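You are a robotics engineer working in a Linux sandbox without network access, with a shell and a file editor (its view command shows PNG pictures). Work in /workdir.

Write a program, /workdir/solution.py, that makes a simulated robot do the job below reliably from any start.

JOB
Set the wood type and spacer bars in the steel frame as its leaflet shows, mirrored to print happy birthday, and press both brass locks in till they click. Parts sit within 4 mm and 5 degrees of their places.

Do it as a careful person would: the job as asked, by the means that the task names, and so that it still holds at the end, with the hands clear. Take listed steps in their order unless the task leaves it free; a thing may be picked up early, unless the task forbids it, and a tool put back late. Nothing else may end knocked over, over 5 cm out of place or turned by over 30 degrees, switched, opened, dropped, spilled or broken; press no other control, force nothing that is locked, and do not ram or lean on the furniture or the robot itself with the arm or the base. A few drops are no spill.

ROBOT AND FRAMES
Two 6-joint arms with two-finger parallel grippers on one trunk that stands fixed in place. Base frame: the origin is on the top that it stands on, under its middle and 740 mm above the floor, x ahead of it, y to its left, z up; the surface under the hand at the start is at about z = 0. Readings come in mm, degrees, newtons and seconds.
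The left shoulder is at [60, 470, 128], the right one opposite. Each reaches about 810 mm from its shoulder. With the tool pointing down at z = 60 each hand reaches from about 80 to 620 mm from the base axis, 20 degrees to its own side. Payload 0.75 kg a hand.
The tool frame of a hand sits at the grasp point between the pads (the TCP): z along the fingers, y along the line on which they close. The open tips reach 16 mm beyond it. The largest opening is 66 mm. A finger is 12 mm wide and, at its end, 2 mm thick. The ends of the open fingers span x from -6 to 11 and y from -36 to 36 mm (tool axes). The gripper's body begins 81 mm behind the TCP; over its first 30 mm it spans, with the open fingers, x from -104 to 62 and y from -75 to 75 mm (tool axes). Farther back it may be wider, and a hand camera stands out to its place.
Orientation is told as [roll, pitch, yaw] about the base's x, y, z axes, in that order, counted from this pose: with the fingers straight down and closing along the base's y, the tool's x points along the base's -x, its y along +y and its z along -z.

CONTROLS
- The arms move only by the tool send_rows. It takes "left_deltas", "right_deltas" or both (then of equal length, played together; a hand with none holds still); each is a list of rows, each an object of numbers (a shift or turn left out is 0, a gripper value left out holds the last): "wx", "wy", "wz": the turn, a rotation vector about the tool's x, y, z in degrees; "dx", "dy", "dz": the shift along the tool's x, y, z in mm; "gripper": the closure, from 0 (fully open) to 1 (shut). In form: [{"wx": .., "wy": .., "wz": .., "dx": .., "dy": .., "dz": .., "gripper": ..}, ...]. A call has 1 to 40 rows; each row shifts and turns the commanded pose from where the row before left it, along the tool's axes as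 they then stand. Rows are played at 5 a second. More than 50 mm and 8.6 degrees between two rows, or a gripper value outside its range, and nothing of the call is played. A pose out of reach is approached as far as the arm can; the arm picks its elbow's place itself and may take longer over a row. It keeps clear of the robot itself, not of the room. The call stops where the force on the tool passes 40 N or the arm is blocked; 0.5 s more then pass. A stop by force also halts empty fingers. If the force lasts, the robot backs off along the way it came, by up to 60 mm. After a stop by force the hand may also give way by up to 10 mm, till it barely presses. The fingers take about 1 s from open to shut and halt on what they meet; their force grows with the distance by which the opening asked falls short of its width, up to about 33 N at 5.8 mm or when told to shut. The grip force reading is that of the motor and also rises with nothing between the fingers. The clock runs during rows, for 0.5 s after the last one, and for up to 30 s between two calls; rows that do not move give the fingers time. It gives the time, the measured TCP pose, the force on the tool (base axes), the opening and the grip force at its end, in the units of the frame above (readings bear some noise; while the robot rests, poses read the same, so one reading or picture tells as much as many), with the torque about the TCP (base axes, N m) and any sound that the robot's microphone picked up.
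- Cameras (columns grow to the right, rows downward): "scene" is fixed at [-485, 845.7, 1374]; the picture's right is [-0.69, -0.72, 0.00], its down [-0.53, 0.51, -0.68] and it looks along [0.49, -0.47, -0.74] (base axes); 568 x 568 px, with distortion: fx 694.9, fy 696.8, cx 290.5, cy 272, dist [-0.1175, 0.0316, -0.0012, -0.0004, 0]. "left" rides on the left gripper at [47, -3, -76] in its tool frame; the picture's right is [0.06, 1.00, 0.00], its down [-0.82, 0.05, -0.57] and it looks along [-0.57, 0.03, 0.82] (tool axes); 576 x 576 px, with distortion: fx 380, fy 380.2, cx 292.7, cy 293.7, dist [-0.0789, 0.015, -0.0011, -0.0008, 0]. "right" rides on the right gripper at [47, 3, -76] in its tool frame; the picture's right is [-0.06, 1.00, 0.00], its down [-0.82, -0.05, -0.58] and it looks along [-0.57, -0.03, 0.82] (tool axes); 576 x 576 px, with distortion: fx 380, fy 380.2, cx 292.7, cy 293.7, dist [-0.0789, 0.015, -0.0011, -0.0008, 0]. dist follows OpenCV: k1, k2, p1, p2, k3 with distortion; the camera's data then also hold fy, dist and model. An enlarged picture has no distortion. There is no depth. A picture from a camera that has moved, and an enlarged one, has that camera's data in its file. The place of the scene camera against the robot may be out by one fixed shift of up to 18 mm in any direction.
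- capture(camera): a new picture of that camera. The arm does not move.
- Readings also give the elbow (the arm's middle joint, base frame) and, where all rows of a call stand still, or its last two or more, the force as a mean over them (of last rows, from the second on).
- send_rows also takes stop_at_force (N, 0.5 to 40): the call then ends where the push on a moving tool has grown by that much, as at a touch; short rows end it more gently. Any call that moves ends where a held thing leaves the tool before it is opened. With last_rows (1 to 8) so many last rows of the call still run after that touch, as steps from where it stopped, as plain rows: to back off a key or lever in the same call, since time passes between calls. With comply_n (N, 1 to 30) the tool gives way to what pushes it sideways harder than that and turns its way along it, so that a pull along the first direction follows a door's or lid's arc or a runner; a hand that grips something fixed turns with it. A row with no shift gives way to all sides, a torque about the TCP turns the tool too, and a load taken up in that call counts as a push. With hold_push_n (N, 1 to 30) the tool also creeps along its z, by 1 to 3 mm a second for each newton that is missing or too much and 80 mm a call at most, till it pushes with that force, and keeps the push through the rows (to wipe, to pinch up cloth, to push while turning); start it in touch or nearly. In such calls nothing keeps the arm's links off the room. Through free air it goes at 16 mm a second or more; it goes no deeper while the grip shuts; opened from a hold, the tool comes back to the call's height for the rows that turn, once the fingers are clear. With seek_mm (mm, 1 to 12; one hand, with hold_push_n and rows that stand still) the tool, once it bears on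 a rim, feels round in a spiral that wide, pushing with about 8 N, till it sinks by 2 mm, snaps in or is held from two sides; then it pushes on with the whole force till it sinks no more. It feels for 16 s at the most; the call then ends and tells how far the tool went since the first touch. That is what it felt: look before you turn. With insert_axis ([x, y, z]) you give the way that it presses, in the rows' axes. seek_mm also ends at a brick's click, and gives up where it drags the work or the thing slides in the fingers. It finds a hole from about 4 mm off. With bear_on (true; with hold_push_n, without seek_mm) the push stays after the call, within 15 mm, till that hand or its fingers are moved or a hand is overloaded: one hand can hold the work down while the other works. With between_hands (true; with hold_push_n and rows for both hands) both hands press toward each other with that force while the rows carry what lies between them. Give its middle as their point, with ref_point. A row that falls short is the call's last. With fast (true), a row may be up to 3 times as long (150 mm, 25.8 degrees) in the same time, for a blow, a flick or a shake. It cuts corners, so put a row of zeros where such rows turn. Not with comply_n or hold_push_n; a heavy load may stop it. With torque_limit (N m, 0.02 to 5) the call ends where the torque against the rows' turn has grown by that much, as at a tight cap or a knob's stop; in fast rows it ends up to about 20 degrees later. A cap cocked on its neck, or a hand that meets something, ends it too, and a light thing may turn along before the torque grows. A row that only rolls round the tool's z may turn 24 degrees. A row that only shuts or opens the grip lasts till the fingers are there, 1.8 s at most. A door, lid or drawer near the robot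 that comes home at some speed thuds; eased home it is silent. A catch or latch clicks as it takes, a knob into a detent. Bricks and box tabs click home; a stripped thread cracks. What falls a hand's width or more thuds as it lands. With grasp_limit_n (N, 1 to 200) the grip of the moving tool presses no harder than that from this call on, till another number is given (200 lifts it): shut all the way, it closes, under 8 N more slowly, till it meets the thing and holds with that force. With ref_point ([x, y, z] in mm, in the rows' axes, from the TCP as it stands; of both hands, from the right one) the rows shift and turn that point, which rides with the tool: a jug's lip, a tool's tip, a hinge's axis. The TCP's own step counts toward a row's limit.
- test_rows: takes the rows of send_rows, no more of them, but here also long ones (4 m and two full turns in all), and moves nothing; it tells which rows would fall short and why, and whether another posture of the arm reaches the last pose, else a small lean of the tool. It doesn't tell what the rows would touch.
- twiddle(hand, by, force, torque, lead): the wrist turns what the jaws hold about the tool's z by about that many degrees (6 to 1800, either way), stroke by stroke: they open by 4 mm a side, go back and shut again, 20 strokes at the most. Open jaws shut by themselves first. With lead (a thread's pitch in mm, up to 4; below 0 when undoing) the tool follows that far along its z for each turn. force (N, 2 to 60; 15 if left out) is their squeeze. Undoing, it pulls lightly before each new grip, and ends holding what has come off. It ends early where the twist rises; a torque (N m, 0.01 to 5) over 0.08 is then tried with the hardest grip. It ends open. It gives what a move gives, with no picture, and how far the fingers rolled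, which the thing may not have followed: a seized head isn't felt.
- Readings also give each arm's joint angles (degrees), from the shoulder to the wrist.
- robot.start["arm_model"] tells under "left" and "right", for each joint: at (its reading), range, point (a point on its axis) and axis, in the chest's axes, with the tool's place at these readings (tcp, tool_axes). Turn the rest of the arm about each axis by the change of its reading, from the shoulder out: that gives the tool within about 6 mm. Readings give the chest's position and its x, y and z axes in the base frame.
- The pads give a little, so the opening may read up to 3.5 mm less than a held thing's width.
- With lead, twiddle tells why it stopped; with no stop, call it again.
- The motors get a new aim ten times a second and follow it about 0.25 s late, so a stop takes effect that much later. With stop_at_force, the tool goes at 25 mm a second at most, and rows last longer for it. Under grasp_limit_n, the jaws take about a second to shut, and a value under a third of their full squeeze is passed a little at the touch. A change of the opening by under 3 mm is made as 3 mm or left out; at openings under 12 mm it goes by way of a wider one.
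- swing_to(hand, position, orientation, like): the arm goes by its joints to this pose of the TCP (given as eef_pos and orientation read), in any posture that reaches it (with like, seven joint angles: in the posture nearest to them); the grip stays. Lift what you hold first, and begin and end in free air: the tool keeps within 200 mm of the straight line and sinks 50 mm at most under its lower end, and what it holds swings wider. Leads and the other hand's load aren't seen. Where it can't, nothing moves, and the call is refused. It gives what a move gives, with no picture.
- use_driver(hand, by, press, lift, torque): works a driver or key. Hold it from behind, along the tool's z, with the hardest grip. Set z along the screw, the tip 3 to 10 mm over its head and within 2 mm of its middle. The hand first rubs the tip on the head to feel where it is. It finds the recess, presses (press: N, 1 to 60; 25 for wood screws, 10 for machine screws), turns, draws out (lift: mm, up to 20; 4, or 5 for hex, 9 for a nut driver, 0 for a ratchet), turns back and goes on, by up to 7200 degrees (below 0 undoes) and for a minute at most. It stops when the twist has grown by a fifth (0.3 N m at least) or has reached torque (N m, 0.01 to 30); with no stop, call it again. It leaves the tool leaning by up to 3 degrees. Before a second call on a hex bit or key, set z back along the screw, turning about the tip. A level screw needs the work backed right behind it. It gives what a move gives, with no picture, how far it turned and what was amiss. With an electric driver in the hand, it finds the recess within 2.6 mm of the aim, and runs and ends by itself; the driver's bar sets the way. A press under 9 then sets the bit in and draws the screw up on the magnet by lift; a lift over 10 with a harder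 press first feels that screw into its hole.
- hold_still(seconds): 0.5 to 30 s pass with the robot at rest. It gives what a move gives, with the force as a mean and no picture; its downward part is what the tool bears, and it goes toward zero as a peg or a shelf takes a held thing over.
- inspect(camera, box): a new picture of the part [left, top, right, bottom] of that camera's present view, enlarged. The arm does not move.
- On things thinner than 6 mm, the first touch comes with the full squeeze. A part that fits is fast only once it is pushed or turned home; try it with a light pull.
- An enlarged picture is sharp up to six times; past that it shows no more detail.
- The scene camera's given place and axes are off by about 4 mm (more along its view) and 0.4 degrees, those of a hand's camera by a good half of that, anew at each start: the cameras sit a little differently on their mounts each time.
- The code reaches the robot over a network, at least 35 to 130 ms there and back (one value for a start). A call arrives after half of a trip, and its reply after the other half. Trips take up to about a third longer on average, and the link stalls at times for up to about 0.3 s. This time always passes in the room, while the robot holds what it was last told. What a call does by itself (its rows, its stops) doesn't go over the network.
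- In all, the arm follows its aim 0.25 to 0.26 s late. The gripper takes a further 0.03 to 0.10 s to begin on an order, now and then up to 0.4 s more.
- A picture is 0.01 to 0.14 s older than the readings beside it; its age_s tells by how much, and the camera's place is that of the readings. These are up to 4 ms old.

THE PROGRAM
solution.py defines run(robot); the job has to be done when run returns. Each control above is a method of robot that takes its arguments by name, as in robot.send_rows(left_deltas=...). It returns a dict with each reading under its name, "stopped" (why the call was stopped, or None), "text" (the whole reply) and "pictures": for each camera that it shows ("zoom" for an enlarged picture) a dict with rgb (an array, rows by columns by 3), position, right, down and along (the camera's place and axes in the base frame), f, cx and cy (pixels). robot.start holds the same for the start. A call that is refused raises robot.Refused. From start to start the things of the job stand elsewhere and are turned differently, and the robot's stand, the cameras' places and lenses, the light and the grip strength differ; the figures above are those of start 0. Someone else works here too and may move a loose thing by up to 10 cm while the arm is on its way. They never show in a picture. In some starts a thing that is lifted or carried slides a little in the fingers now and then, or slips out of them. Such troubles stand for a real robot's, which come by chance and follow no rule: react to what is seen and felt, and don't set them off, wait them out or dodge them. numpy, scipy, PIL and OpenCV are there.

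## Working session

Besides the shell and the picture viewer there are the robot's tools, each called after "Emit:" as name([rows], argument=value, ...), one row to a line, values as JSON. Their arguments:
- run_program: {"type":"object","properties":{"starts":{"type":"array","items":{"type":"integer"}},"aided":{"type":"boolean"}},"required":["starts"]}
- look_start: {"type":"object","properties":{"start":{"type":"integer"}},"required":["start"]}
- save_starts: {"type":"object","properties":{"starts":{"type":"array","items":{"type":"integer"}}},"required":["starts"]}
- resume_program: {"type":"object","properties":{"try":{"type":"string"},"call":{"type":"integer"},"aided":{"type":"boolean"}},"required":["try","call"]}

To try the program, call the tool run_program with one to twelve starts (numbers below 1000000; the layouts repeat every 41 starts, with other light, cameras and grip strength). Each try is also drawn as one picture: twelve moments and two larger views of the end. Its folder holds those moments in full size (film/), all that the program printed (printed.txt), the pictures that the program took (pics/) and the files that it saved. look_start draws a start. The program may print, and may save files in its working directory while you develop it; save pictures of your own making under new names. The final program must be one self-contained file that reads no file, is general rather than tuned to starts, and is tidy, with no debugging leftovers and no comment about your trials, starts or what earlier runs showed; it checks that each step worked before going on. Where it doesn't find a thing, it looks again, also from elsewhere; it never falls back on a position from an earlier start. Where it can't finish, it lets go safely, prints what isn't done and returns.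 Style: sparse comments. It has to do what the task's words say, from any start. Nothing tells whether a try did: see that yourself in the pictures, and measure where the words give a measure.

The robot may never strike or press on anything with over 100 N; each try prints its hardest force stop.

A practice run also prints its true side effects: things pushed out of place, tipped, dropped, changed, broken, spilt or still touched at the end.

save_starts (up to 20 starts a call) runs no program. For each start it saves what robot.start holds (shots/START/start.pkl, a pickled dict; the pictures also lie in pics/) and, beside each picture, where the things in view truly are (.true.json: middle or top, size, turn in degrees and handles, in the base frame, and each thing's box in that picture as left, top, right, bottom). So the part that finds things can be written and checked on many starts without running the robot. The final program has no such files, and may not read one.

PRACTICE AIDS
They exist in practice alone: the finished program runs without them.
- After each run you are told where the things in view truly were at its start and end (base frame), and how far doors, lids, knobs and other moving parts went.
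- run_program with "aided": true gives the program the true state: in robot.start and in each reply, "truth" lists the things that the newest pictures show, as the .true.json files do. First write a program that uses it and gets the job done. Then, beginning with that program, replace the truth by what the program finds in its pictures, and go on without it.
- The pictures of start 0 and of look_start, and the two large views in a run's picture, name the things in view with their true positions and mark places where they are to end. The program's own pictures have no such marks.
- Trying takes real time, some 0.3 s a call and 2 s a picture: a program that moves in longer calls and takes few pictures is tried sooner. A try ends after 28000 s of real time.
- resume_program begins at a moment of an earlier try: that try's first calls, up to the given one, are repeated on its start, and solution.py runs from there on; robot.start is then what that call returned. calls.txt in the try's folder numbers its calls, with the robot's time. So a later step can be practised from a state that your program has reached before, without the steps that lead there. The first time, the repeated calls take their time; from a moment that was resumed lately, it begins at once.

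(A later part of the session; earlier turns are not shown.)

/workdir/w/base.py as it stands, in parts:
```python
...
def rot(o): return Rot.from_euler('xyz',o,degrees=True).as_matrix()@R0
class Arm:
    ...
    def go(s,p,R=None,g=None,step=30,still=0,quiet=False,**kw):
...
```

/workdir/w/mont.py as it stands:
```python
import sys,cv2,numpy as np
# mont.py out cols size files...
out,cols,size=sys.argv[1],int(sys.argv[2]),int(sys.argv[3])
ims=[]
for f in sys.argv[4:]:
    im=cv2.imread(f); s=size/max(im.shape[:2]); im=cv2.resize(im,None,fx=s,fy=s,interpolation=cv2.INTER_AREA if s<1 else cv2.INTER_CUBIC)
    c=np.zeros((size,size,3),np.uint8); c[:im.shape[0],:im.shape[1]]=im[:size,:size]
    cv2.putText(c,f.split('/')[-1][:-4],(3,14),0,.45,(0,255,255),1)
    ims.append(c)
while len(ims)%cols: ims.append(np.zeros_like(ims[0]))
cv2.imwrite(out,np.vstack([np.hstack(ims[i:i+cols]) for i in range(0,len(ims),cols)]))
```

View /workdir/w/a.png

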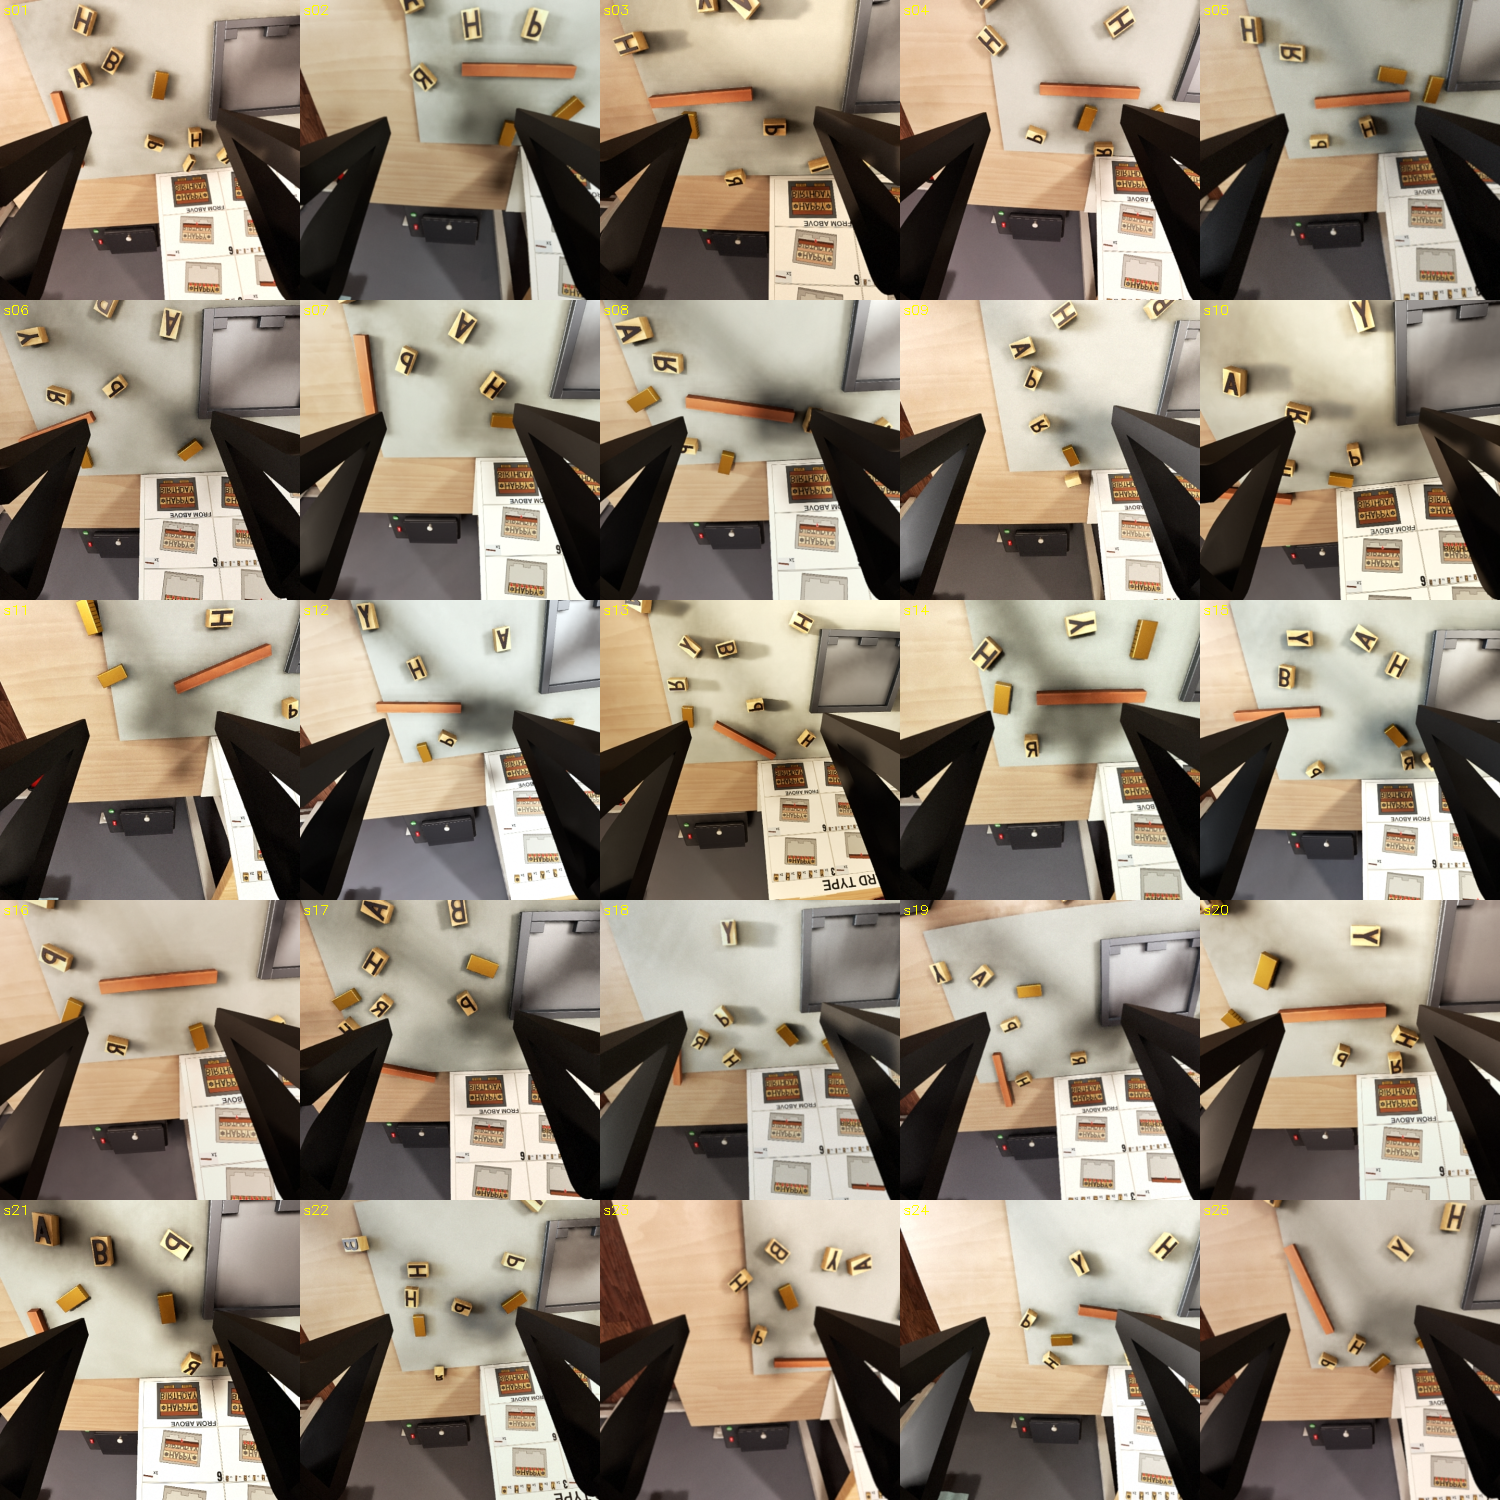

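```bash
cd /workdir; cat w/base.py > solution.py; cat >> solution.py <<'E'
def run(robot):
    L=Arm(robot,'left');Rr=Arm(robot,'right')
    log=[]
    def cap(A,tag,box=None):
        r=robot.capture(camera=A.h) if box is None else robot.inspect(camera=A.h,box=box)
        pic=list(r['pictures'].values())[0]
        log.append(dict(tag=tag,h=A.h,cmd=(A.p.copy(),A.R.copy()),r={k:v for k,v in A.r.items() if k not in('pictures','text')},pic=pic,keys=list(r)))
    fr=[t for t in robot.start['truth'] if 'frame' in t['name']] if 'truth' in robot.start else None
    print(fr)
    c=np.array(fr[0]['centre'],float);c[2]=0
    Rr.go([300,-300,220],rot([0,0,0]),quiet=True)
    for A,sg in((L,1),(Rr,-1)):
        for d,o in [((0,0,140),(0,0,0)),((0,0,90),(0,0,0)),((-30,0,150),(0,25,0)),((0,0,140),(0,0,-45)),((0,0,140),(0,0,-90)),((0,0,90),(0,0,-90)),((0,50,90),(0,0,-90)),((0,-50,90),(0,0,-90)),
                    ((0,0,140),(0,0,-150)),((0,0,140),(0,0,45)),((0,0,140),(0,0,90)),((0,0,90),(0,0,90)),((0,0,200),(0,0,90)),((0,100,200),(0,0,0)),((100,0,220),(0,15,0)),((0,0,140),(0,0,0))]:
            A.go(c+np.array(d)*[1,sg,1],rot(np.array(o)*[1,1,sg]),still=2,quiet=True)
            cap(A,'frame')
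        A.go([300,sg*300,220],rot([0,0,0]),quiet=True)
    pickle.dump(dict(log=log,start={k:v for k,v in robot.start.items() if k!='pictures'}),open('log.pkl','wb'))
E
```

```text
(no output)
```

Emit:
run_program(starts=[0,7], aided=true)

```text
start 0: the program ran to its end; ended at 58 s after 67 calls; force stops 0; side effects: type flower1 is still touched; picture: runs/007_start0/film.png
truly, at the start (base frame, mm): steel type frame middle [325.0, 0.0, 17.0], turned -90.0 degrees; flower block middle [470.0, -24.0, 21.0], turned 157.0 degrees; letter h block middle [214.0, -128.0, 21.0], turned -82.0 degrees; letter a block middle [279.0, 426.0, 12.0], turned -93.0 degrees; letter p block middle [479.0, -337.0, 21.0], turned 104.0 degrees; letter p block middle [295.0, -131.0, 21.0], turned 142.0 degrees; letter y block middle [196.0, -232.0, 21.0], turned 42.0 degrees; flower block middle [482.0, 107.0, 21.0], turned -151.0 degrees; letter b block middle [247.0, -213.0, 21.0], turned -87.0 degrees; letter i block middle [330.0, 380.0, 21.0], turned -34.0 degrees; letter r block middle [439.0, -222.0, 21.0], turned 151.0 degrees; letter t block middle [155.0, 201.0, 12.0], turned -92.0 degrees; letter h block middle [493.0, 41.0, 21.0], turned 61.0 degrees; letter d block middle [136.0, 304.0, 12.0], turned -80.0 degrees; letter a block middle [124.0, -134.0, 12.0], turned 67.0 degrees; letter y block middle [378.0, 390.0, 21.0], turned 46.0 degrees
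truly, at the end (base frame, mm): steel type frame middle [325.0, 0.0, 17.0], turned -90.0 degrees; flower block middle [474.0, -26.0, 21.0], turned 157.0 degrees; letter h block middle [214.0, -128.0, 21.0], turned -82.0 degrees; letter a block middle [279.0, 426.0, 12.0], turned -93.0 degrees; letter p block middle [295.0, -131.0, 21.0], turned 142.0 degrees; letter y block middle [196.0, -232.0, 21.0], turned 42.0 degrees; flower block middle [482.0, 107.0, 21.0], turned -151.0 degrees; letter b block middle [247.0, -213.0, 21.0], turned -87.0 degrees; letter i block middle [330.0, 380.0, 21.0], turned -34.0 degrees; letter t block middle [155.0, 201.0, 12.0], turned -92.0 degrees; letter h block middle [493.0, 41.0, 21.0], turned 60.0 degrees; letter d block middle [136.0, 304.0, 12.0], turned -80.0 degrees; letter a block middle [124.0, -134.0, 12.0], turned 67.0 degrees; letter y block middle [378.0, 390.0, 21.0], turned 46.0 degrees; spacer bar middle [501.0, 294.0, 17.0], turned -81.0 degrees; spacer bar middle [374.0, 247.0, 17.0], turned -123.0 degrees
[{'name': 'steel type frame', 'centre': [325.0, 0.0, 17.0], 'size': [192.0, 161.0, 15.0], 'yaw': -90.0, 'tilt': 0, 'foot_top_z': [9.0, 24.0]}]

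start 7: the program ran to its end; ended at 60 s after 67 calls; force stops 0; side effects: none; picture: runs/007_start7/film.png
truly, at the start (base frame, mm): steel type frame middle [325.0, 0.0, 17.0], turned -90.0 degrees; flower block middle [358.0, 220.0, 21.0], turned -66.0 degrees; letter h block middle [238.0, -259.0, 21.0], turned 9.0 degrees; letter a block middle [142.0, 304.0, 12.0], turned -53.0 degrees; letter p block middle [346.0, -320.0, 21.0], turned 62.0 degrees; letter p block middle [136.0, 212.0, 12.0], turned 3.0 degrees; letter y block middle [253.0, -388.0, 21.0], turned 104.0 degrees; flower block middle [352.0, 378.0, 21.0], turned -70.0 degrees; letter b block middle [217.0, -107.0, 21.0], turned 162.0 degrees; letter i block middle [506.0, 159.0, 21.0], turned 108.0 degrees; letter r block middle [490.0, -14.0, 21.0], turned 172.0 degrees; letter t block middle [223.0, 335.0, 21.0], turned -5.0 degrees; letter h block middle [385.0, -192.0, 21.0], turned -124.0 degrees; letter d block middle [288.0, 368.0, 21.0], turned -98.0 degrees; letter a block middle [305.0, -239.0, 21.0], turned -123.0 degrees; letter y block middle [324.0, 305.0, 21.0], turned -171.0 degrees
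truly, at the end (base frame, mm): steel type frame middle [325.0, 0.0, 17.0], turned -90.0 degrees; flower block middle [358.0, 220.0, 21.0], turned -66.0 degrees; letter h block middle [238.0, -259.0, 21.0], turned 9.0 degrees; letter a block middle [142.0, 304.0, 12.0], turned -53.0 degrees; letter p block middle [346.0, -320.0, 21.0], turned 62.0 degrees; letter p block middle [136.0, 212.0, 12.0], turned 3.0 degrees; letter y block middle [253.0, -388.0, 21.0], turned 104.0 degrees; flower block middle [352.0, 378.0, 21.0], turned -70.0 degrees; letter b block middle [217.0, -107.0, 21.0], turned 162.0 degrees; letter i block middle [506.0, 159.0, 21.0], turned 108.0 degrees; letter r block middle [490.0, -14.0, 21.0], turned 172.0 degrees; letter t block middle [223.0, 335.0, 21.0], turned -5.0 degrees; letter d block middle [288.0, 368.0, 21.0], turned -98.0 degrees; letter a block middle [305.0, -239.0, 21.0], turned -123.0 degrees; letter y block middle [324.0, 305.0, 21.0], turned -171.0 degrees; spacer bar middle [418.0, 228.0, 17.0], turned -93.0 degrees
[{'name': 'steel type frame', 'centre': [325.0, 0.0, 17.0], 'size': [192.0, 161.0, 15.0], 'yaw': -90.0, 'tilt': 0, 'foot_top_z': [9.0, 24.0]}]
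```

```bash
cd /workdir; ls runs; ls runs/00[78]*
```

```text
002_start1
005_start0
006_start0
007_start0
007_start7
runs/007_start0:
calls.txt
film
film.png
log.pkl
pics
printed.txt
solution.py

runs/007_start7:
calls.txt
film
film.png
log.pkl
pics
printed.txt
solution.py
```

```bash
cd /workdir; ls -la --time-style=full-iso runs/007_start0/log.pkl runs/007_start7/log.pkl runs/007_start0/solution.py runs/007_start7/solution.py; ls runs/007_start0/pics | head -20;  python3 w/mont.py w/a.png 8 200 $(ls runs/007_start0/pics/*.png | grep -v 000_); ls runs/007_start0/film; grep -h -o '"name": "[a-z ]*\(bar\|lock\)"[^}]*}' runs/007_start*/pics/*.json | grep -v block | sort | uniq | head
```

```text
-rw-r--r-- 1 agent agent 31990191 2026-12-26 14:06:02.497038803 +0000 runs/007_start0/log.pkl
-rw-r--r-- 1 agent agent     2607 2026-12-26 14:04:12.109891436 +0000 runs/007_start0/solution.py
-rw-r--r-- 1 agent agent 31990610 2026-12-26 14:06:04.885038696 +0000 runs/007_start7/log.pkl
-rw-r--r-- 1 agent agent     2607 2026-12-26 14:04:15.343391609 +0000 runs/007_start7/solution.py
000_left.json
000_left.png
000_right.json
000_right.png
000_scene.json
000_scene.png
003_left.json
003_left.png
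005_left.json
005_left.png
008_left.json
008_left.png
010_left.json
010_left.png
013_left.json
013_left.png
015_left.json
015_left.png
017_left.json
017_left.png
00_0s.png
01_6s.png
02_12s.png
03_19s.png
04_25s.png
05_30s.png
06_30s.png
07_35s.png
08_41s.png
09_47s.png
10_54s.png
11_58s.png
```

View /workdir/w/a.png

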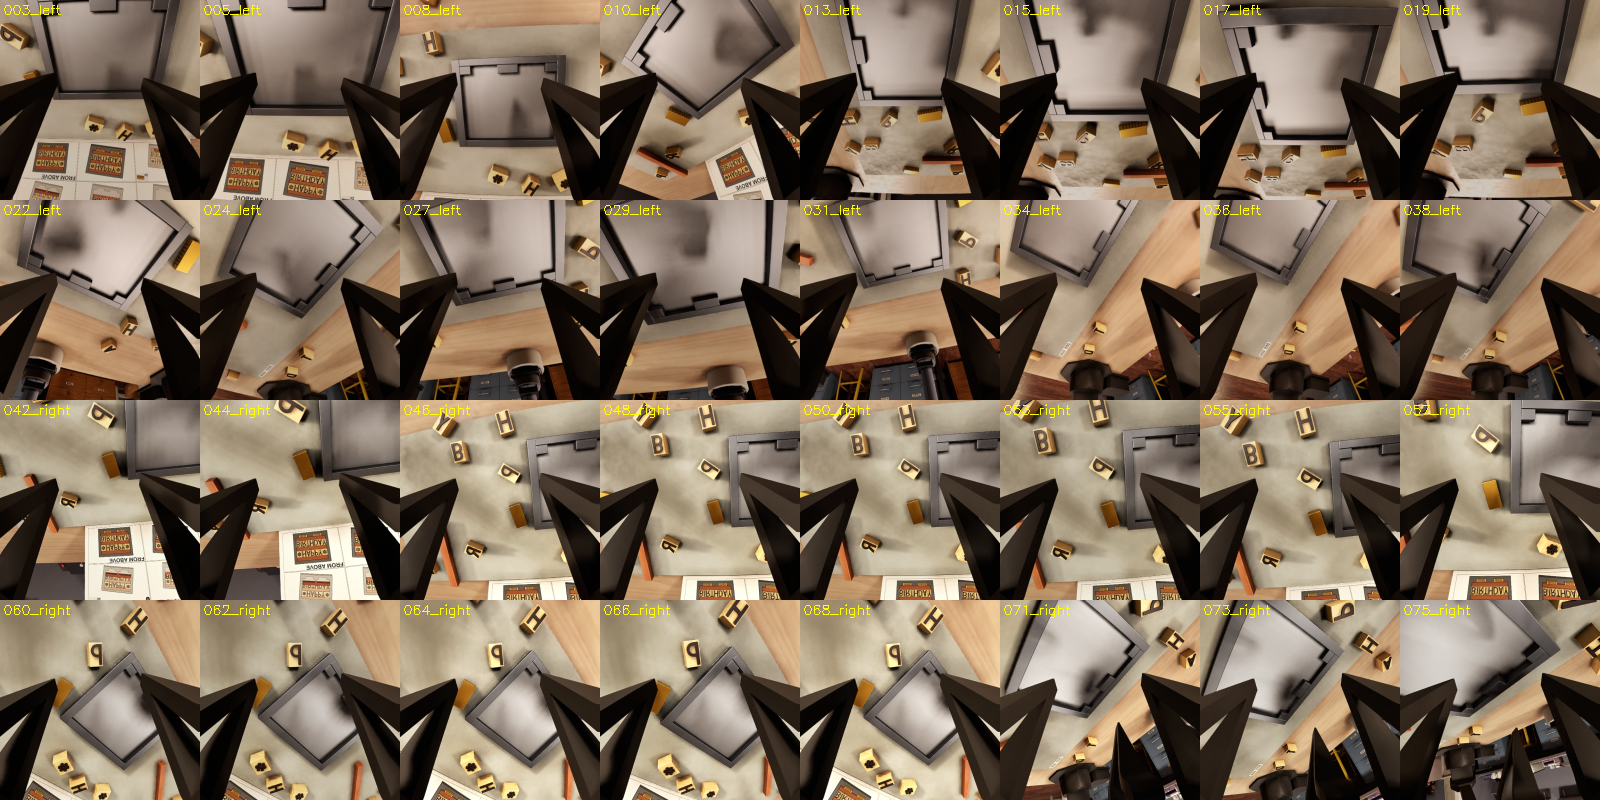

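View /workdir/runs/007_start0/film.png

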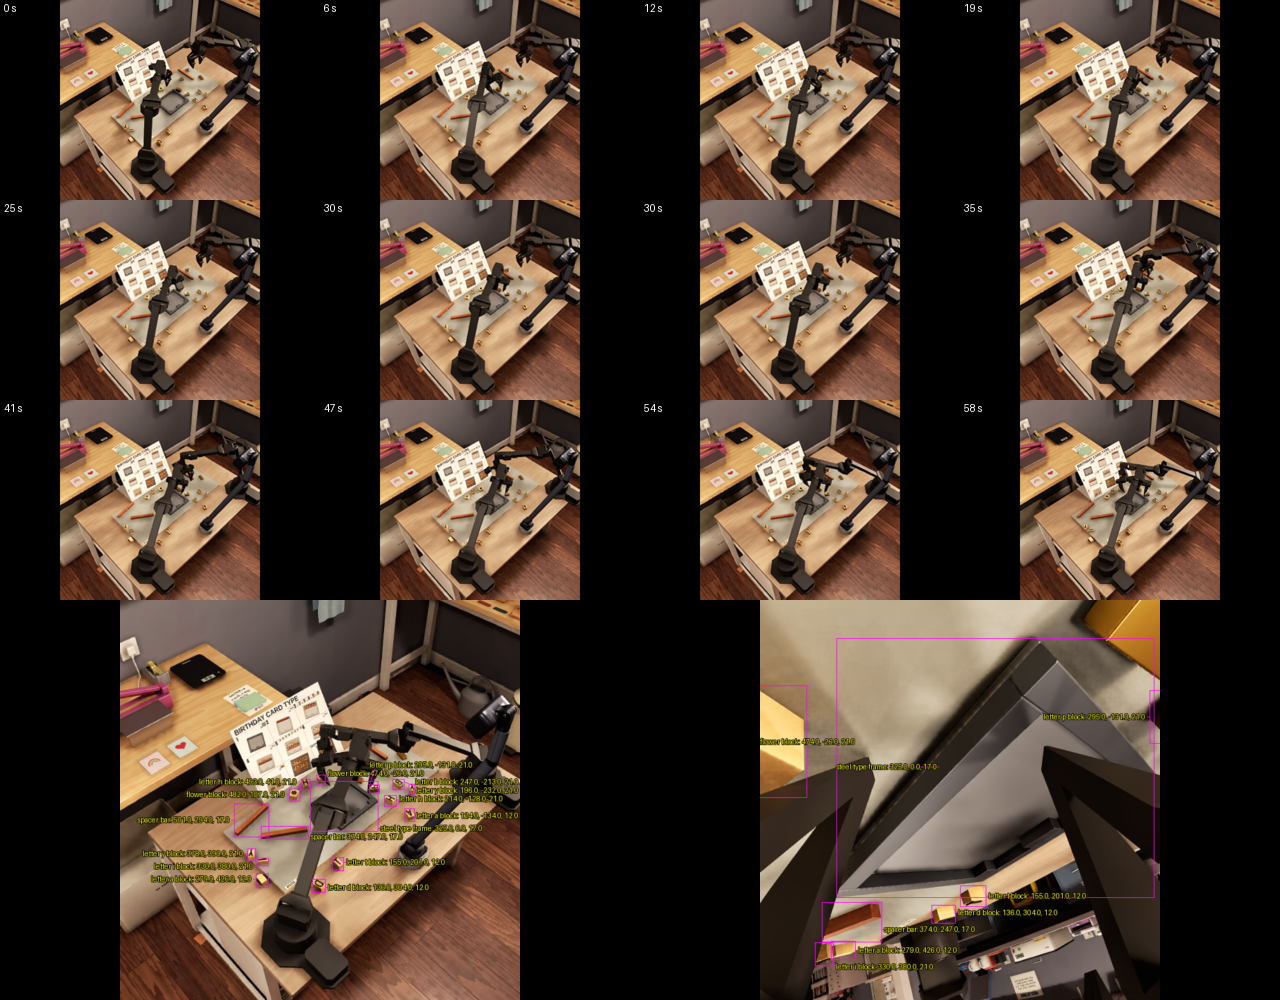

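```bash
cd /workdir
python3 - <<'E'
import pickle,numpy as np
np.set_printoptions(precision=1,suppress=True,linewidth=200)
d=pickle.load(open('runs/007_start0/log.pkl','rb'))
print(d['log'][0]['keys'])
for e in d['log'][:22]:
    h=e['h'];r=e['r']
    print(h[0],e['cmd'][0],r[h+'_eef_pos'],r[h+'_orientation'],r[h+'_joint angles'],r['stopped'])
for s in (0,1,5):
  m=pickle.load(open(f'shots/{s}/start.pkl','rb'))['arm_model']['left']
  P=np.array(m['point']);print(np.linalg.norm(np.diff(P,axis=0),axis=1),np.linalg.norm(P[-1]-m['tcp']))
E
```

```text
['stopped', 'text', 'taken', 'truth', 'pictures']
l [325.   0. 140.] [325.1, 1.5, 143.3] [0.1, 0.0, -0.1] [60.5, 40.3, 0.0, 44.9, 0.0, 94.8, 60.4] None
l [325.   0.  90.] [326.5, -0.5, 94.9] [-0.5, -0.4, 0.0] [60.5, 40.4, 0.0, 54.1, 0.0, 84.9, 60.4] None
l [295.   0. 150.] [293.7, -2.4, 155.6] [-0.6, 24.1, -0.7] [56.2, 55.1, 0.0, 18.0, 23.0, 118.6, 64.6] None
l [325.   0. 140.] [328.2, 1.9, 131.4] [0.3, 1.0, -44.3] [60.2, 41.7, 0.0, 44.8, 0.0, 94.7, 15.9] None
l [325.   0. 140.] [327.2, 2.0, 132.3] [-0.4, 1.1, -89.4] [60.4, 41.6, 0.0, 44.7, -0.3, 94.9, -29.1] None
l [325.   0.  90.] [326.8, -0.0, 89.2] [0.0, 0.4, -89.5] [60.5, 41.4, 0.0, 53.4, -0.3, 85.6, -29.1] None
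l [325.  50.  90.] [322.2, 47.2, 81.6] [-0.3, 1.0, -89.8] [58.3, 31.9, 0.0, 71.5, -0.3, 77.6, -31.5] None
l [325. -50.  90.] [328.6, -47.2, 91.4] [0.2, 0.2, -90.0] [62.7, 61.9, 0.0, 13.7, -0.3, 104.5, -27.4] None
l [325.   0. 140.] [323.3, -2.9, 130.6] [-1.1, 0.2, -149.8] [61.0, 42.2, 0.0, 44.1, -0.3, 94.8, -88.9] None
l [325.   0. 140.] [323.0, -1.2, 134.4] [-0.3, -0.9, 127.0] [60.9, 41.5, 0.0, 44.5, -0.2, 94.9, -172.2] None
l [325.   0. 140.] [323.7, -1.3, 135.5] [-0.8, -0.3, 168.6] [60.9, 41.5, 0.0, 44.3, -0.3, 94.9, -130.5] None
l [325.   0.  90.] [323.7, -0.5, 87.5] [-0.6, -0.2, 168.7] [60.8, 41.3, 0.0, 53.9, -0.3, 85.4, -130.5] None
l [325.   0. 200.] [322.9, -0.9, 203.5] [-0.2, 0.2, 168.7] [60.9, 50.2, 0.0, 14.3, -0.4, 115.5, -130.6] None
l [325. 100. 200.] [269.8, 7.7, 192.9] [-0.7, -1.0, 122.1] [65.8, 33.4, 0.0, 47.6, -0.6, 100.0, -172.2] None
l [425.   0. 220.] [267.1, 15.0, 194.6] [-0.6, 0.0, 122.1] [65.8, 30.3, 0.0, 52.6, -0.7, 97.2, -172.2] None
l [325.   0. 140.] [285.0, -21.6, 150.8] [-1.2, -6.6, 122.4] [65.5, 55.9, 0.0, 14.2, -0.3, 116.6, -172.3] None
r [325.   0. 140.] [335.1, -132.3, 175.1] [-1.2, -0.7, -2.5] [51.4, 15.7, 0.0, 79.2, -1.2, 85.7, 54.0] None
r [325.   0.  90.] [341.8, -127.8, 145.8] [1.5, -2.6, -3.1] [51.0, 15.8, 0.0, 84.8, -1.2, 76.7, 54.3] None
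r [295.   0. 150.] [307.0, -132.4, 169.8] [-2.9, 22.4, -3.9] [46.6, 23.0, 0.0, 72.1, 15.5, 101.4, 50.8] None
r [325.   0. 140.] [311.3, -134.0, 169.9] [-2.0, 21.2, -0.4] [46.6, 23.1, 0.0, 71.7, 14.2, 101.3, 47.5] None
r [325.   0. 140.] [311.5, -133.9, 170.0] [-2.0, 21.2, -0.3] [46.6, 23.1, 0.0, 71.6, 14.2, 101.2, 47.4] None
r [325.   0.  90.] [308.4, -132.1, 145.7] [2.0, 18.6, 0.0] [46.7, 20.3, 0.0, 80.0, 14.9, 91.2, 45.8] None
[ 48.    0.  305.9 200.  100.  104.7] 95.02278674086547
[ 48.    0.  305.9 199.9 100.1 104.7] 95.02410220570358
[ 48.    0.  305.9 200.  100.  104.7] 95.02657523030071
```

```bash
cd /workdir; cat > w/kin.py <<'E'
import numpy as np, cv2, pickle
from scipy.spatial.transform import Rotation as Rot
np.set_printoptions(precision=2,suppress=True,linewidth=200)
R0=np.diag([-1.,1,-1])
def rot(o): return Rot.from_euler('xyz',o,degrees=True).as_matrix()@R0
def Rz(a): a=np.radians(a);c,s=np.cos(a),np.sin(a);return np.array([[c,-s,0],[s,c,0],[0,0,1]])
def Ry(a): a=np.radians(a);c,s=np.cos(a),np.sin(a);return np.array([[c,0,s],[0,1,0],[-s,0,c]])
def Rx(a): a=np.radians(a);c,s=np.cos(a),np.sin(a);return np.array([[1,0,0],[0,c,-s],[0,s,c]])
def pose(R,p):
    T=np.eye(4);T[:3,:3]=R;T[:3,3]=p;return T
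UP,FORE,HAND,BEND=305.85,300.,199.75,11.23
LIM=np.array([[-175,175],[-104,70],[2,178],[-175,175],[-105,126],[-175,175.]])
class Kin:
    def __init__(s,h):
        s.sg=1 if h=='left' else -1
        s.S=np.array([60,470*s.sg,128.])
    def fk(s,q):
        A=Rz(-s.sg*q[0]);B=A@Ry(q[1]+q[2]);R=B@Rz(-s.sg*q[3])@Ry(q[4])@Rz(-s.sg*q[5])
        return pose(R,s.S+UP*(A@Ry(q[1]+BEND))[:,2]+FORE*B[:,2]+HAND*R[:,2])
    def ik(s,T):
        R=T[:3,:3];w=T[:3,3]-HAND*R[:,2]-s.S
        q0=-s.sg*np.degrees(np.arctan2(w[1],w[0]));r=np.hypot(w[0],w[1]);d=np.hypot(r,w[2])
        c=(d*d-UP**2-FORE**2)/(2*UP*FORE)
        if abs(c)>1: return None
        e=np.arccos(c)
        q1=np.degrees(np.arctan2(r,w[2])-np.arctan2(FORE*np.sin(e),UP+FORE*c))-BEND
        q2=np.degrees(e)+BEND
        M=(Rz(-s.sg*q0)@Ry(q1+q2)).T@R
        return np.array([q0,q1,q2,-s.sg*np.degrees(np.arctan2(M[1,2],M[0,2])),np.degrees(np.arccos(M[2,2])),-s.sg*np.degrees(np.arctan2(M[2,1],-M[2,0]))])
def joints(r,h): return np.delete(np.array(r[h+'_joint angles']),2)
def readT(r,h): return pose(rot(r[h+'_orientation']),r[h+'_eef_pos'])
E
python3 - <<'E'
import sys;sys.path.insert(0,'w')
from kin import *
d=pickle.load(open('runs/007_start0/log.pkl','rb'))
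for e in d['log'][::2]:
    h=e['h'];r=e['r'];K=Kin(h)
    q=joints(r,h);T=readT(r,h)
    print(h[0],K.fk(q)[:3,3]-T[:3,3],Rot.from_matrix(K.fk(q)[:3,:3].T@T[:3,:3]).as_rotvec(degrees=True),K.ik(T)-q)
E
```

```text
l [ 0.02 -0.11  0.32] [-0.1  0.  -0. ] [ 0.02  0.06 -0.04 -0.05  0.07  0.01]
l [0.08 0.   0.14] [ 0.   -0.05 -0.07] [ 0.02 -0.22  0.45 -0.09 -0.24 -0.03]
l [-0.11 -0.06  0.15] [ 0.08 -0.09 -0.08] [-0.06 -0.06  0.13  0.11 -0.12  0.03]
l [0.06 0.11 0.37] [ 0.03 -0.01 -0.07] [ 0.    0.04  0.01  0.03 -0.04  0.07]
l [-0.02  0.08 -0.72] [ 0.01 -0.12 -0.08] [-0.04  0.05 -0.23  0.12  0.18  0.05]
l [-0.1  -0.16 -0.05] [ 0.07 -0.07  0.03] [-0.02  0.09 -0.18  0.01  0.19 -0.05]
l [0.52 0.22 0.17] [-0.03 -0.07 -0.03] [ 0.03 -0.2   0.44  0.09 -0.22  0.1 ]
l [ 0.12 -0.19 -0.29] [-0.1   0.   -0.01] [-0.04 -0.07  0.06  0.1  -0.01 -0.01]
r [-0.24 -0.08  0.26] [ 0.01 -0.09  0.  ] [ 0.02  0.02  0.02 -0.08 -0.08  0.03]
r [-0.04 -0.29 -0.03] [ 0.03 -0.01 -0.  ] [ 0.03  0.06 -0.11 -0.02  0.05  0.04]
r [ 0.26  0.09 -0.15] [ 0.06  0.01 -0.05] [ 0.03 -0.01 -0.   -0.02  0.06 -0.02]
r [ 0.06  0.06 -0.12] [-0.05  0.03  0.11] [-0.02 -0.03  0.03  0.05 -0.01  0.08]
r [ 0.06 -0.29 -0.35] [-0.01 -0.08  0.05] [ 0.02 -0.03 -0.03  0.04 -0.02  0.08]
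r [ 0.03 -0.03  0.3 ] [0.02 0.04 0.06] [ 0.02  0.04 -0.   -0.02 -0.    0.06]
r [ 0.37 -0.6   0.13] [ 0.02 -0.01  0.  ] [ 0.09  0.03 -0.03  0.01 -0.04  0.08]
r [-0.28  0.14 -0.23] [-0.02 -0.03  0.1 ] [-0.04  0.09 -0.21  0.04  0.14  0.1 ]
```

```bash
cd /workdir; cat > w/base.py <<'E'
def toolR(yaw,tilt=0): return Rz(yaw)@Ry(tilt)@R0
class Arm:
    def __init__(s,robot,h):
        s.robot=robot;s.h=h;s.r=robot.start;s.K=Kin(h)
        s.T=readT(s.r,h);s.log=[]
    def send(s,Ts,g=None,still=0,quiet=True,**kw):
        rows=[]
        for T in Ts:
            D=np.linalg.inv(s.T)@T;rv=Rot.from_matrix(D[:3,:3]).as_rotvec(degrees=True)
            rows.append(dict(zip(('dx','dy','dz','wx','wy','wz'),map(float,[*D[:3,3],*rv]))));s.T=T
        if g is not None: rows[0]['gripper']=g
        rows+=[dict(dx=0)]*still
        for i in range(0,len(rows),40): s.r=s.robot.send_rows(**{s.h+'_deltas':rows[i:i+40]},**kw)
        if s.r['stopped']: print('STOP',s.r['stopped'])
        if not quiet: s.say()
    def go(s,p,R=None,step=35,**kw):
        T=pose(s.T[:3,:3] if R is None else R,p);qa,qb=s.K.ik(s.T),s.K.ik(T)
        if qb is None or (qb<LIM[:,0]).any() or (qb>LIM[:,1]).any(): print('unreachable',p,qb);return False
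        n=int(max(np.linalg.norm(T[:3,3]-s.T[:3,3])/step,abs(qb-qa)[3:].sum()/6,abs(qb-qa)[0]/3))+1
        Ts=[]
        for i in range(1,n+1):
            M=s.K.fk(qa+(qb-qa)*i/n);M[:3,3]=s.T[:3,3]+(T[:3,3]-s.T[:3,3])*i/n;Ts.append(M)
        s.send(Ts,**kw);return True
    def say(s):
        r=s.r;h=s.h
        print(h[0],'t%.1f'%r['t'],'cmd',s.T[:3,3],'err',np.array(r[h+'_eef_pos'])-s.T[:3,3],'dq',joints(r,h)-s.K.ik(s.T),'F',r[h+'_wrist_force'],'op',r[h+'_opening'],r[h+'_grip_force'],r['stopped'] or '')
    def cap(s,tag='',box=None):
        r=s.robot.capture(camera=s.h) if box is None else s.robot.inspect(camera=s.h,box=box)
        s.log.append(dict(tag=tag,h=s.h,cmd=s.T.copy(),r={k:v for k,v in s.r.items() if k not in('pictures','text')},pic=list(r['pictures'].values())[0],truth=r.get('truth')))
        return r
E
cat w/kin.py w/base.py > solution.py; cat >> solution.py <<'E'
def run(robot):
    L=Arm(robot,'left');R=Arm(robot,'right')
    R.go([330,-340,150],toolR(0,20));r=R.cap('locks')
    for t in r['truth']:
        if 'block' not in t['name']: print(t)
    lk=min([t for t in r['truth'] if 'lock' in t['name'] and 'block' not in t['name']],key=lambda t:t['centre'][1]);c=np.array(lk['centre'])
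    for yaw,tilt in((-90,-25),(90,-25),(0,-30),(-90,25)):
        Rt=toolR(yaw,tilt);cam=c-110*(Rt@[-.57,0,.82])+Rt@[-.82,0,-.57]*35;p=cam-Rt@[47,3,-76];print(p)
        R.go([*R.T[:2,3],120]);
        if R.go([*p[:2],120],Rt): R.go([*p[:2],max(p[2],45)]);R.cap('lock');R.cap('lockz',[170,50,420,300])
    R.go([*R.T[:2,3],120])
    for p,yaw,tilt in(([365,-275,50],0,-35),([247,-280,50],90,-40),([200,-213,50],0,-40)):
        R.go([*p[:2],120],toolR(yaw,tilt));R.go(p);R.cap('side');R.cap('sidez',[170,100,420,350]);R.go([*p[:2],120])
    R.go([300,-120,150],toolR(90,-55))
    for yaw in(0,-90):
        L.go([300,60,170],toolR(yaw,0),g=.5);R.cap('grip');R.cap('gripz',[170,130,420,380])
    R.go([300,-300,200],toolR(0,0))
    L.go([350,0,100],toolR(90,28),g=0)
    L.cap('frame')
    q0=L.K.ik(L.T);print(q0)
    for j in range(6):
        out=[]
        for d in list(np.arange(0,1.6,.3))+list(np.arange(1.2,-1.6,-.3))+list(np.arange(-1.2,.1,.3)):
            q=q0.copy();q[j]+=d*(1.5 if j in(1,2) else 1);L.send([L.K.fk(q)]);out.append(joints(L.r,'left')[j]-q0[j])
        print(j,np.round(out,1))
    for dz in(8,-8):
        L.go(L.T[:3,3]+[0,0,dz],quiet=False)
        for n in(1,5,10,20): L.send([L.T],still=n,quiet=False)
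        L.r=robot.hold_still(seconds=5);L.say()
    pickle.dump(dict(log=L.log+R.log),open('log.pkl','wb'))
E
```

```text
(no output)
```

Emit:
run_program(starts=[0], aided=true)

```text
start 0: the program crashed; ended at 3 s after 2 calls; force stops 0; side effects: none; picture: runs/008_start0/film.png
truly, at the start (base frame, mm): steel type frame middle [325.0, 0.0, 17.0], turned -90.0 degrees; flower block middle [470.0, -24.0, 21.0], turned 157.0 degrees; letter h block middle [214.0, -128.0, 21.0], turned -82.0 degrees; letter a block middle [279.0, 426.0, 12.0], turned -93.0 degrees; letter p block middle [479.0, -337.0, 21.0], turned 104.0 degrees; letter p block middle [295.0, -131.0, 21.0], turned 142.0 degrees; letter y block middle [196.0, -232.0, 21.0], turned 42.0 degrees; flower block middle [482.0, 107.0, 21.0], turned -151.0 degrees; letter b block middle [247.0, -213.0, 21.0], turned -87.0 degrees; letter i block middle [330.0, 380.0, 21.0], turned -34.0 degrees; letter r block middle [439.0, -222.0, 21.0], turned 151.0 degrees; letter t block middle [155.0, 201.0, 12.0], turned -92.0 degrees; letter h block middle [493.0, 41.0, 21.0], turned 61.0 degrees; letter d block middle [136.0, 304.0, 12.0], turned -80.0 degrees; letter a block middle [124.0, -134.0, 12.0], turned 67.0 degrees; letter y block middle [378.0, 390.0, 21.0], turned 46.0 degrees
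truly, at the end (base frame, mm): steel type frame middle [325.0, 0.0, 17.0], turned -90.0 degrees; flower block middle [470.0, -24.0, 21.0], turned 157.0 degrees; letter h block middle [214.0, -128.0, 21.0], turned -82.0 degrees; letter a block middle [279.0, 426.0, 12.0], turned -93.0 degrees; letter p block middle [479.0, -337.0, 21.0], turned 104.0 degrees; letter p block middle [295.0, -131.0, 21.0], turned 142.0 degrees; letter y block middle [196.0, -232.0, 21.0], turned 42.0 degrees; flower block middle [482.0, 107.0, 21.0], turned -151.0 degrees; letter b block middle [247.0, -213.0, 21.0], turned -87.0 degrees; letter i block middle [330.0, 380.0, 21.0], turned -34.0 degrees; letter r block middle [439.0, -222.0, 21.0], turned 151.0 degrees; letter t block middle [155.0, 201.0, 12.0], turned -92.0 degrees; letter h block middle [493.0, 41.0, 21.0], turned 61.0 degrees; letter d block middle [136.0, 304.0, 12.0], turned -80.0 degrees; letter a block middle [124.0, -134.0, 12.0], turned 67.0 degrees; letter y block middle [378.0, 390.0, 21.0], turned 46.0 degrees
{'name': 'steel type frame', 'centre': [325.0, 0.0, 17.0], 'size': [192.0, 161.0, 15.0], 'yaw': -90.0, 'tilt': 0, 'foot_top_z': [9.0, 24.0]}
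Traceback (most recent call last):
  File "solution.py", line 67, in run
    lk=min([t for t in r['truth'] if 'lock' in t['name'] and 'block' not in t['name']],key=lambda t:t['centre'][1]);c=np.array(lk['centre'])
ValueError: min() iterable argument is empty
```

```bash
cd /workdir; python3 - <<'E'
import pickle,numpy as np
p=pickle.load(open('shots/0/start.pkl','rb'))['pictures']['right']
for u,v in((138,183),(388,193),(210,208),(237,342)):
    d=p['along']+p['right']*(u-p['cx'])/p['f']+p['down']*(v-p['cy'])/p['f'];print(p['position']+d*(20-p['position'][2])/d[2])
s=open('solution.py').read()
s=s.replace("""r=R.cap('locks')
    for t in r['truth']:
        if 'block' not in t['name']: print(t)
""","""r=R.cap('locks');robot.inspect(camera='left',box=[0,500,60,560]);robot.inspect(camera='scene',box=[0,0,100,100]);r=R.cap('locks')
    print([t['name'] for t in r['truth']])
    for t in r['truth']:
        if 'block' not in t['name']: print(t)
""").replace("""lk=min([t for t in r['truth'] if 'lock' in t['name'] and 'block' not in t['name']],key=lambda t:t['centre'][1]);c=np.array(lk['centre'])""","c=np.array([352,-340,16.])")
open('solution.py','w').write(s)
E
```

```text
[ 348.97188186 -339.65687635   20.        ]
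[ 369.55646762 -119.0988272    20.        ]
[ 375.26127935 -280.12034911   20.        ]
[ 538.41516086 -278.12550955   20.        ]
```

Emit:
run_program(starts=[0], aided=true)

```text
start 0: the program ran to its end; ended at 250 s after 194 calls; force stops 0; side effects: none; picture: runs/009_start0/film.png
truly, at the start (base frame, mm): steel type frame middle [325.0, 0.0, 17.0], turned -90.0 degrees; flower block middle [470.0, -24.0, 21.0], turned 157.0 degrees; letter h block middle [214.0, -128.0, 21.0], turned -82.0 degrees; letter a block middle [279.0, 426.0, 12.0], turned -93.0 degrees; letter p block middle [479.0, -337.0, 21.0], turned 104.0 degrees; letter p block middle [295.0, -131.0, 21.0], turned 142.0 degrees; letter y block middle [196.0, -232.0, 21.0], turned 42.0 degrees; flower block middle [482.0, 107.0, 21.0], turned -151.0 degrees; letter b block middle [247.0, -213.0, 21.0], turned -87.0 degrees; letter i block middle [330.0, 380.0, 21.0], turned -34.0 degrees; letter r block middle [439.0, -222.0, 21.0], turned 151.0 degrees; letter t block middle [155.0, 201.0, 12.0], turned -92.0 degrees; letter h block middle [493.0, 41.0, 21.0], turned 61.0 degrees; letter d block middle [136.0, 304.0, 12.0], turned -80.0 degrees; letter a block middle [124.0, -134.0, 12.0], turned 67.0 degrees; letter y block middle [378.0, 390.0, 21.0], turned 46.0 degrees
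truly, at the end (base frame, mm): steel type frame middle [325.0, 0.0, 17.0], turned -90.0 degrees; flower block middle [470.0, -24.0, 21.0], turned 157.0 degrees; letter h block middle [214.0, -128.0, 21.0], turned -82.0 degrees; letter a block middle [279.0, 426.0, 12.0], turned -93.0 degrees; letter p block middle [479.0, -337.0, 21.0], turned 104.0 degrees; letter p block middle [295.0, -131.0, 21.0], turned 142.0 degrees; letter y block middle [196.0, -232.0, 21.0], turned 42.0 degrees; flower block middle [482.0, 107.0, 21.0], turned -151.0 degrees; letter b block middle [247.0, -213.0, 21.0], turned -87.0 degrees; letter i block middle [330.0, 380.0, 21.0], turned -34.0 degrees; letter r block middle [439.0, -222.0, 21.0], turned 151.0 degrees; letter t block middle [155.0, 201.0, 12.0], turned -92.0 degrees; letter h block middle [493.0, 41.0, 21.0], turned 61.0 degrees; letter d block middle [136.0, 304.0, 12.0], turned -80.0 degrees; letter a block middle [124.0, -134.0, 12.0], turned 67.0 degrees; letter y block middle [378.0, 390.0, 21.0], turned 46.0 degrees
lock', 'letter d block', 'letter a block', 'letter y block']
{'name': 'steel type frame', 'centre': [325.0, 0.0, 17.0], 'size': [192.0, 161.0, 15.0], 'yaw': -90.0, 'tilt': 0, 'foot_top_z': [9.0, 24.0]}
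[ 349.   -337.35   52.44]
[ 355.   -342.65   52.44]
[ 346.18 -343.     52.07]
[ 349.   -366.21   41.46]
[ 52.37  27.03  80.78  21.52  51.38 131.94]
0 [ 0.3  0.3  0.3  0.4  0.9  1.1  1.1  1.1  0.8  0.6  0.3 -0.1 -0.4 -0.7 -1.1 -1.2 -1.2 -1.2 -1.  -0.8 -0.4]
1 [-0.1 -0.   0.5  1.   1.4  1.7  1.7  1.7  1.7  1.7  1.2  0.9  0.3 -0.  -0.4 -1.2 -1.2 -1.2 -1.2 -1.  -0.4]
2 [ 0.2  0.4  0.7  1.4  1.7  1.9  1.9  1.5  1.3  0.9  0.1 -0.3 -0.9 -1.  -1.7 -1.9 -2.  -1.8 -1.3 -0.8 -0.1]
3 [-0.   0.3  0.3  0.8  0.8  1.4  1.2  1.1  0.9  0.6  0.3 -0.  -0.3 -0.8 -1.1 -1.4 -1.4 -0.8 -0.8 -0.2 -0.1]
4 [ 0.   0.2  0.3  0.9  1.1  1.3  1.3  1.1  0.9  0.3  0.4 -0.4 -0.4 -1.  -1.  -0.9 -0.9 -0.9 -0.6 -0.3 -0.1]
5 [ 0.1  0.1  0.6  1.   1.   1.3  1.3  1.3  0.8  0.6  0.6  0.5 -0.4 -0.9 -0.9 -1.  -1.1 -1.1 -1.1 -0.9 -0.3]
l t217.4 cmd [350.   0. 108.] err [-0.8  1.8 -8.3] dq [-0.07  0.54  0.53 -0.05 -0.28 -0.13] F [0.0, 0.1, -1.4] op 66.0 0.2 
l t218.4 cmd [350.   0. 108.] err [-0.4  1.5 -7.2] dq [-0.07  0.54  0.33 -0.05 -0.18 -0.13] F [-0.7, 1.1, -1.1] op 66.0 0.0 
l t220.2 cmd [350.   0. 108.] err [-0.6  1.4 -6.8] dq [-0.07  0.54  0.23 -0.05  0.02 -0.13] F [-0.3, 0.9, -1.6] op 66.0 0.1 
l t222.9 cmd [350.   0. 108.] err [-0.5  1.2 -5.5] dq [-0.07  0.54  0.03 -0.05  0.22 -0.13] F [-1.4, 0.4, -0.9] op 66.0 0.1 
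l t227.7 cmd [350.   0. 108.] err [-0.2  0.8 -4.7] dq [-0.07  0.44 -0.07 -0.05  0.22 -0.13] F [-0.2, 0.7, -0.5] op 66.0 0.1 
l t233.2 cmd [350.   0. 108.] err [-0.1  0.6 -3.7] dq [-0.07  0.44 -0.17 -0.05  0.22 -0.13] F [0.8, 0.2, -0.4] op 66.0 0.1 
l t234.0 cmd [350.   0. 100.] err [ 2.1 -1.5  5.2] dq [-0.07 -0.03 -0.88 -0.22  0.62  0.36] F [-0.4, -0.8, 0.9] op 66.0 0.0 
l t234.9 cmd [350.   0. 100.] err [ 2.1 -1.5  4.9] dq [-0.07 -0.03 -0.88 -0.22  0.52  0.36] F [-0.1, -0.4, 1.9] op 66.0 0.1 
l t236.7 cmd [350.   0. 100.] err [ 1.9 -1.3  4.5] dq [-0.07 -0.03 -0.88 -0.22  0.52  0.36] F [1.2, -0.5, 1.5] op 66.0 0.2 
l t239.5 cmd [350.   0. 100.] err [ 1.8 -1.2  3.9] dq [-0.07  0.07 -0.78 -0.22  0.52  0.26] F [-0.2, -0.8, 1.8] op 66.0 0.1 
l t244.2 cmd [350.   0. 100.] err [ 1.5 -1.1  3.3] dq [-0.07  0.07 -0.68 -0.12  0.42  0.26] F [0.0, -0.6, 0.3] op 66.0 0.1 
l t249.8 cmd [350.   0. 100.] err [ 1.5 -0.7  2.7] dq [-0.07  0.07 -0.68 -0.12  0.42  0.26] F [-0.1, -0.2, 0.6] op 66.0 0.1
```

```bash
cd /workdir; head -1 runs/009_start0/printed.txt | cut -c1-400; python3 w/mont.py w/a.png 4 384 $(ls runs/009_start0/pics/*zoom.png | tail -9) $(ls runs/009_start0/pics/*left.png | tail -1) $(ls runs/009_start0/pics/*right.png | tail -2)
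```

```text
['steel type frame', 'flower block', 'letter h block', 'letter a block', 'letter p block', 'letter p block', 'letter y block', 'flower block', 'letter b block', 'letter i block', 'letter r block', 'letter t block', 'letter h block', 'letter d block', 'letter a block', 'letter y block']
```

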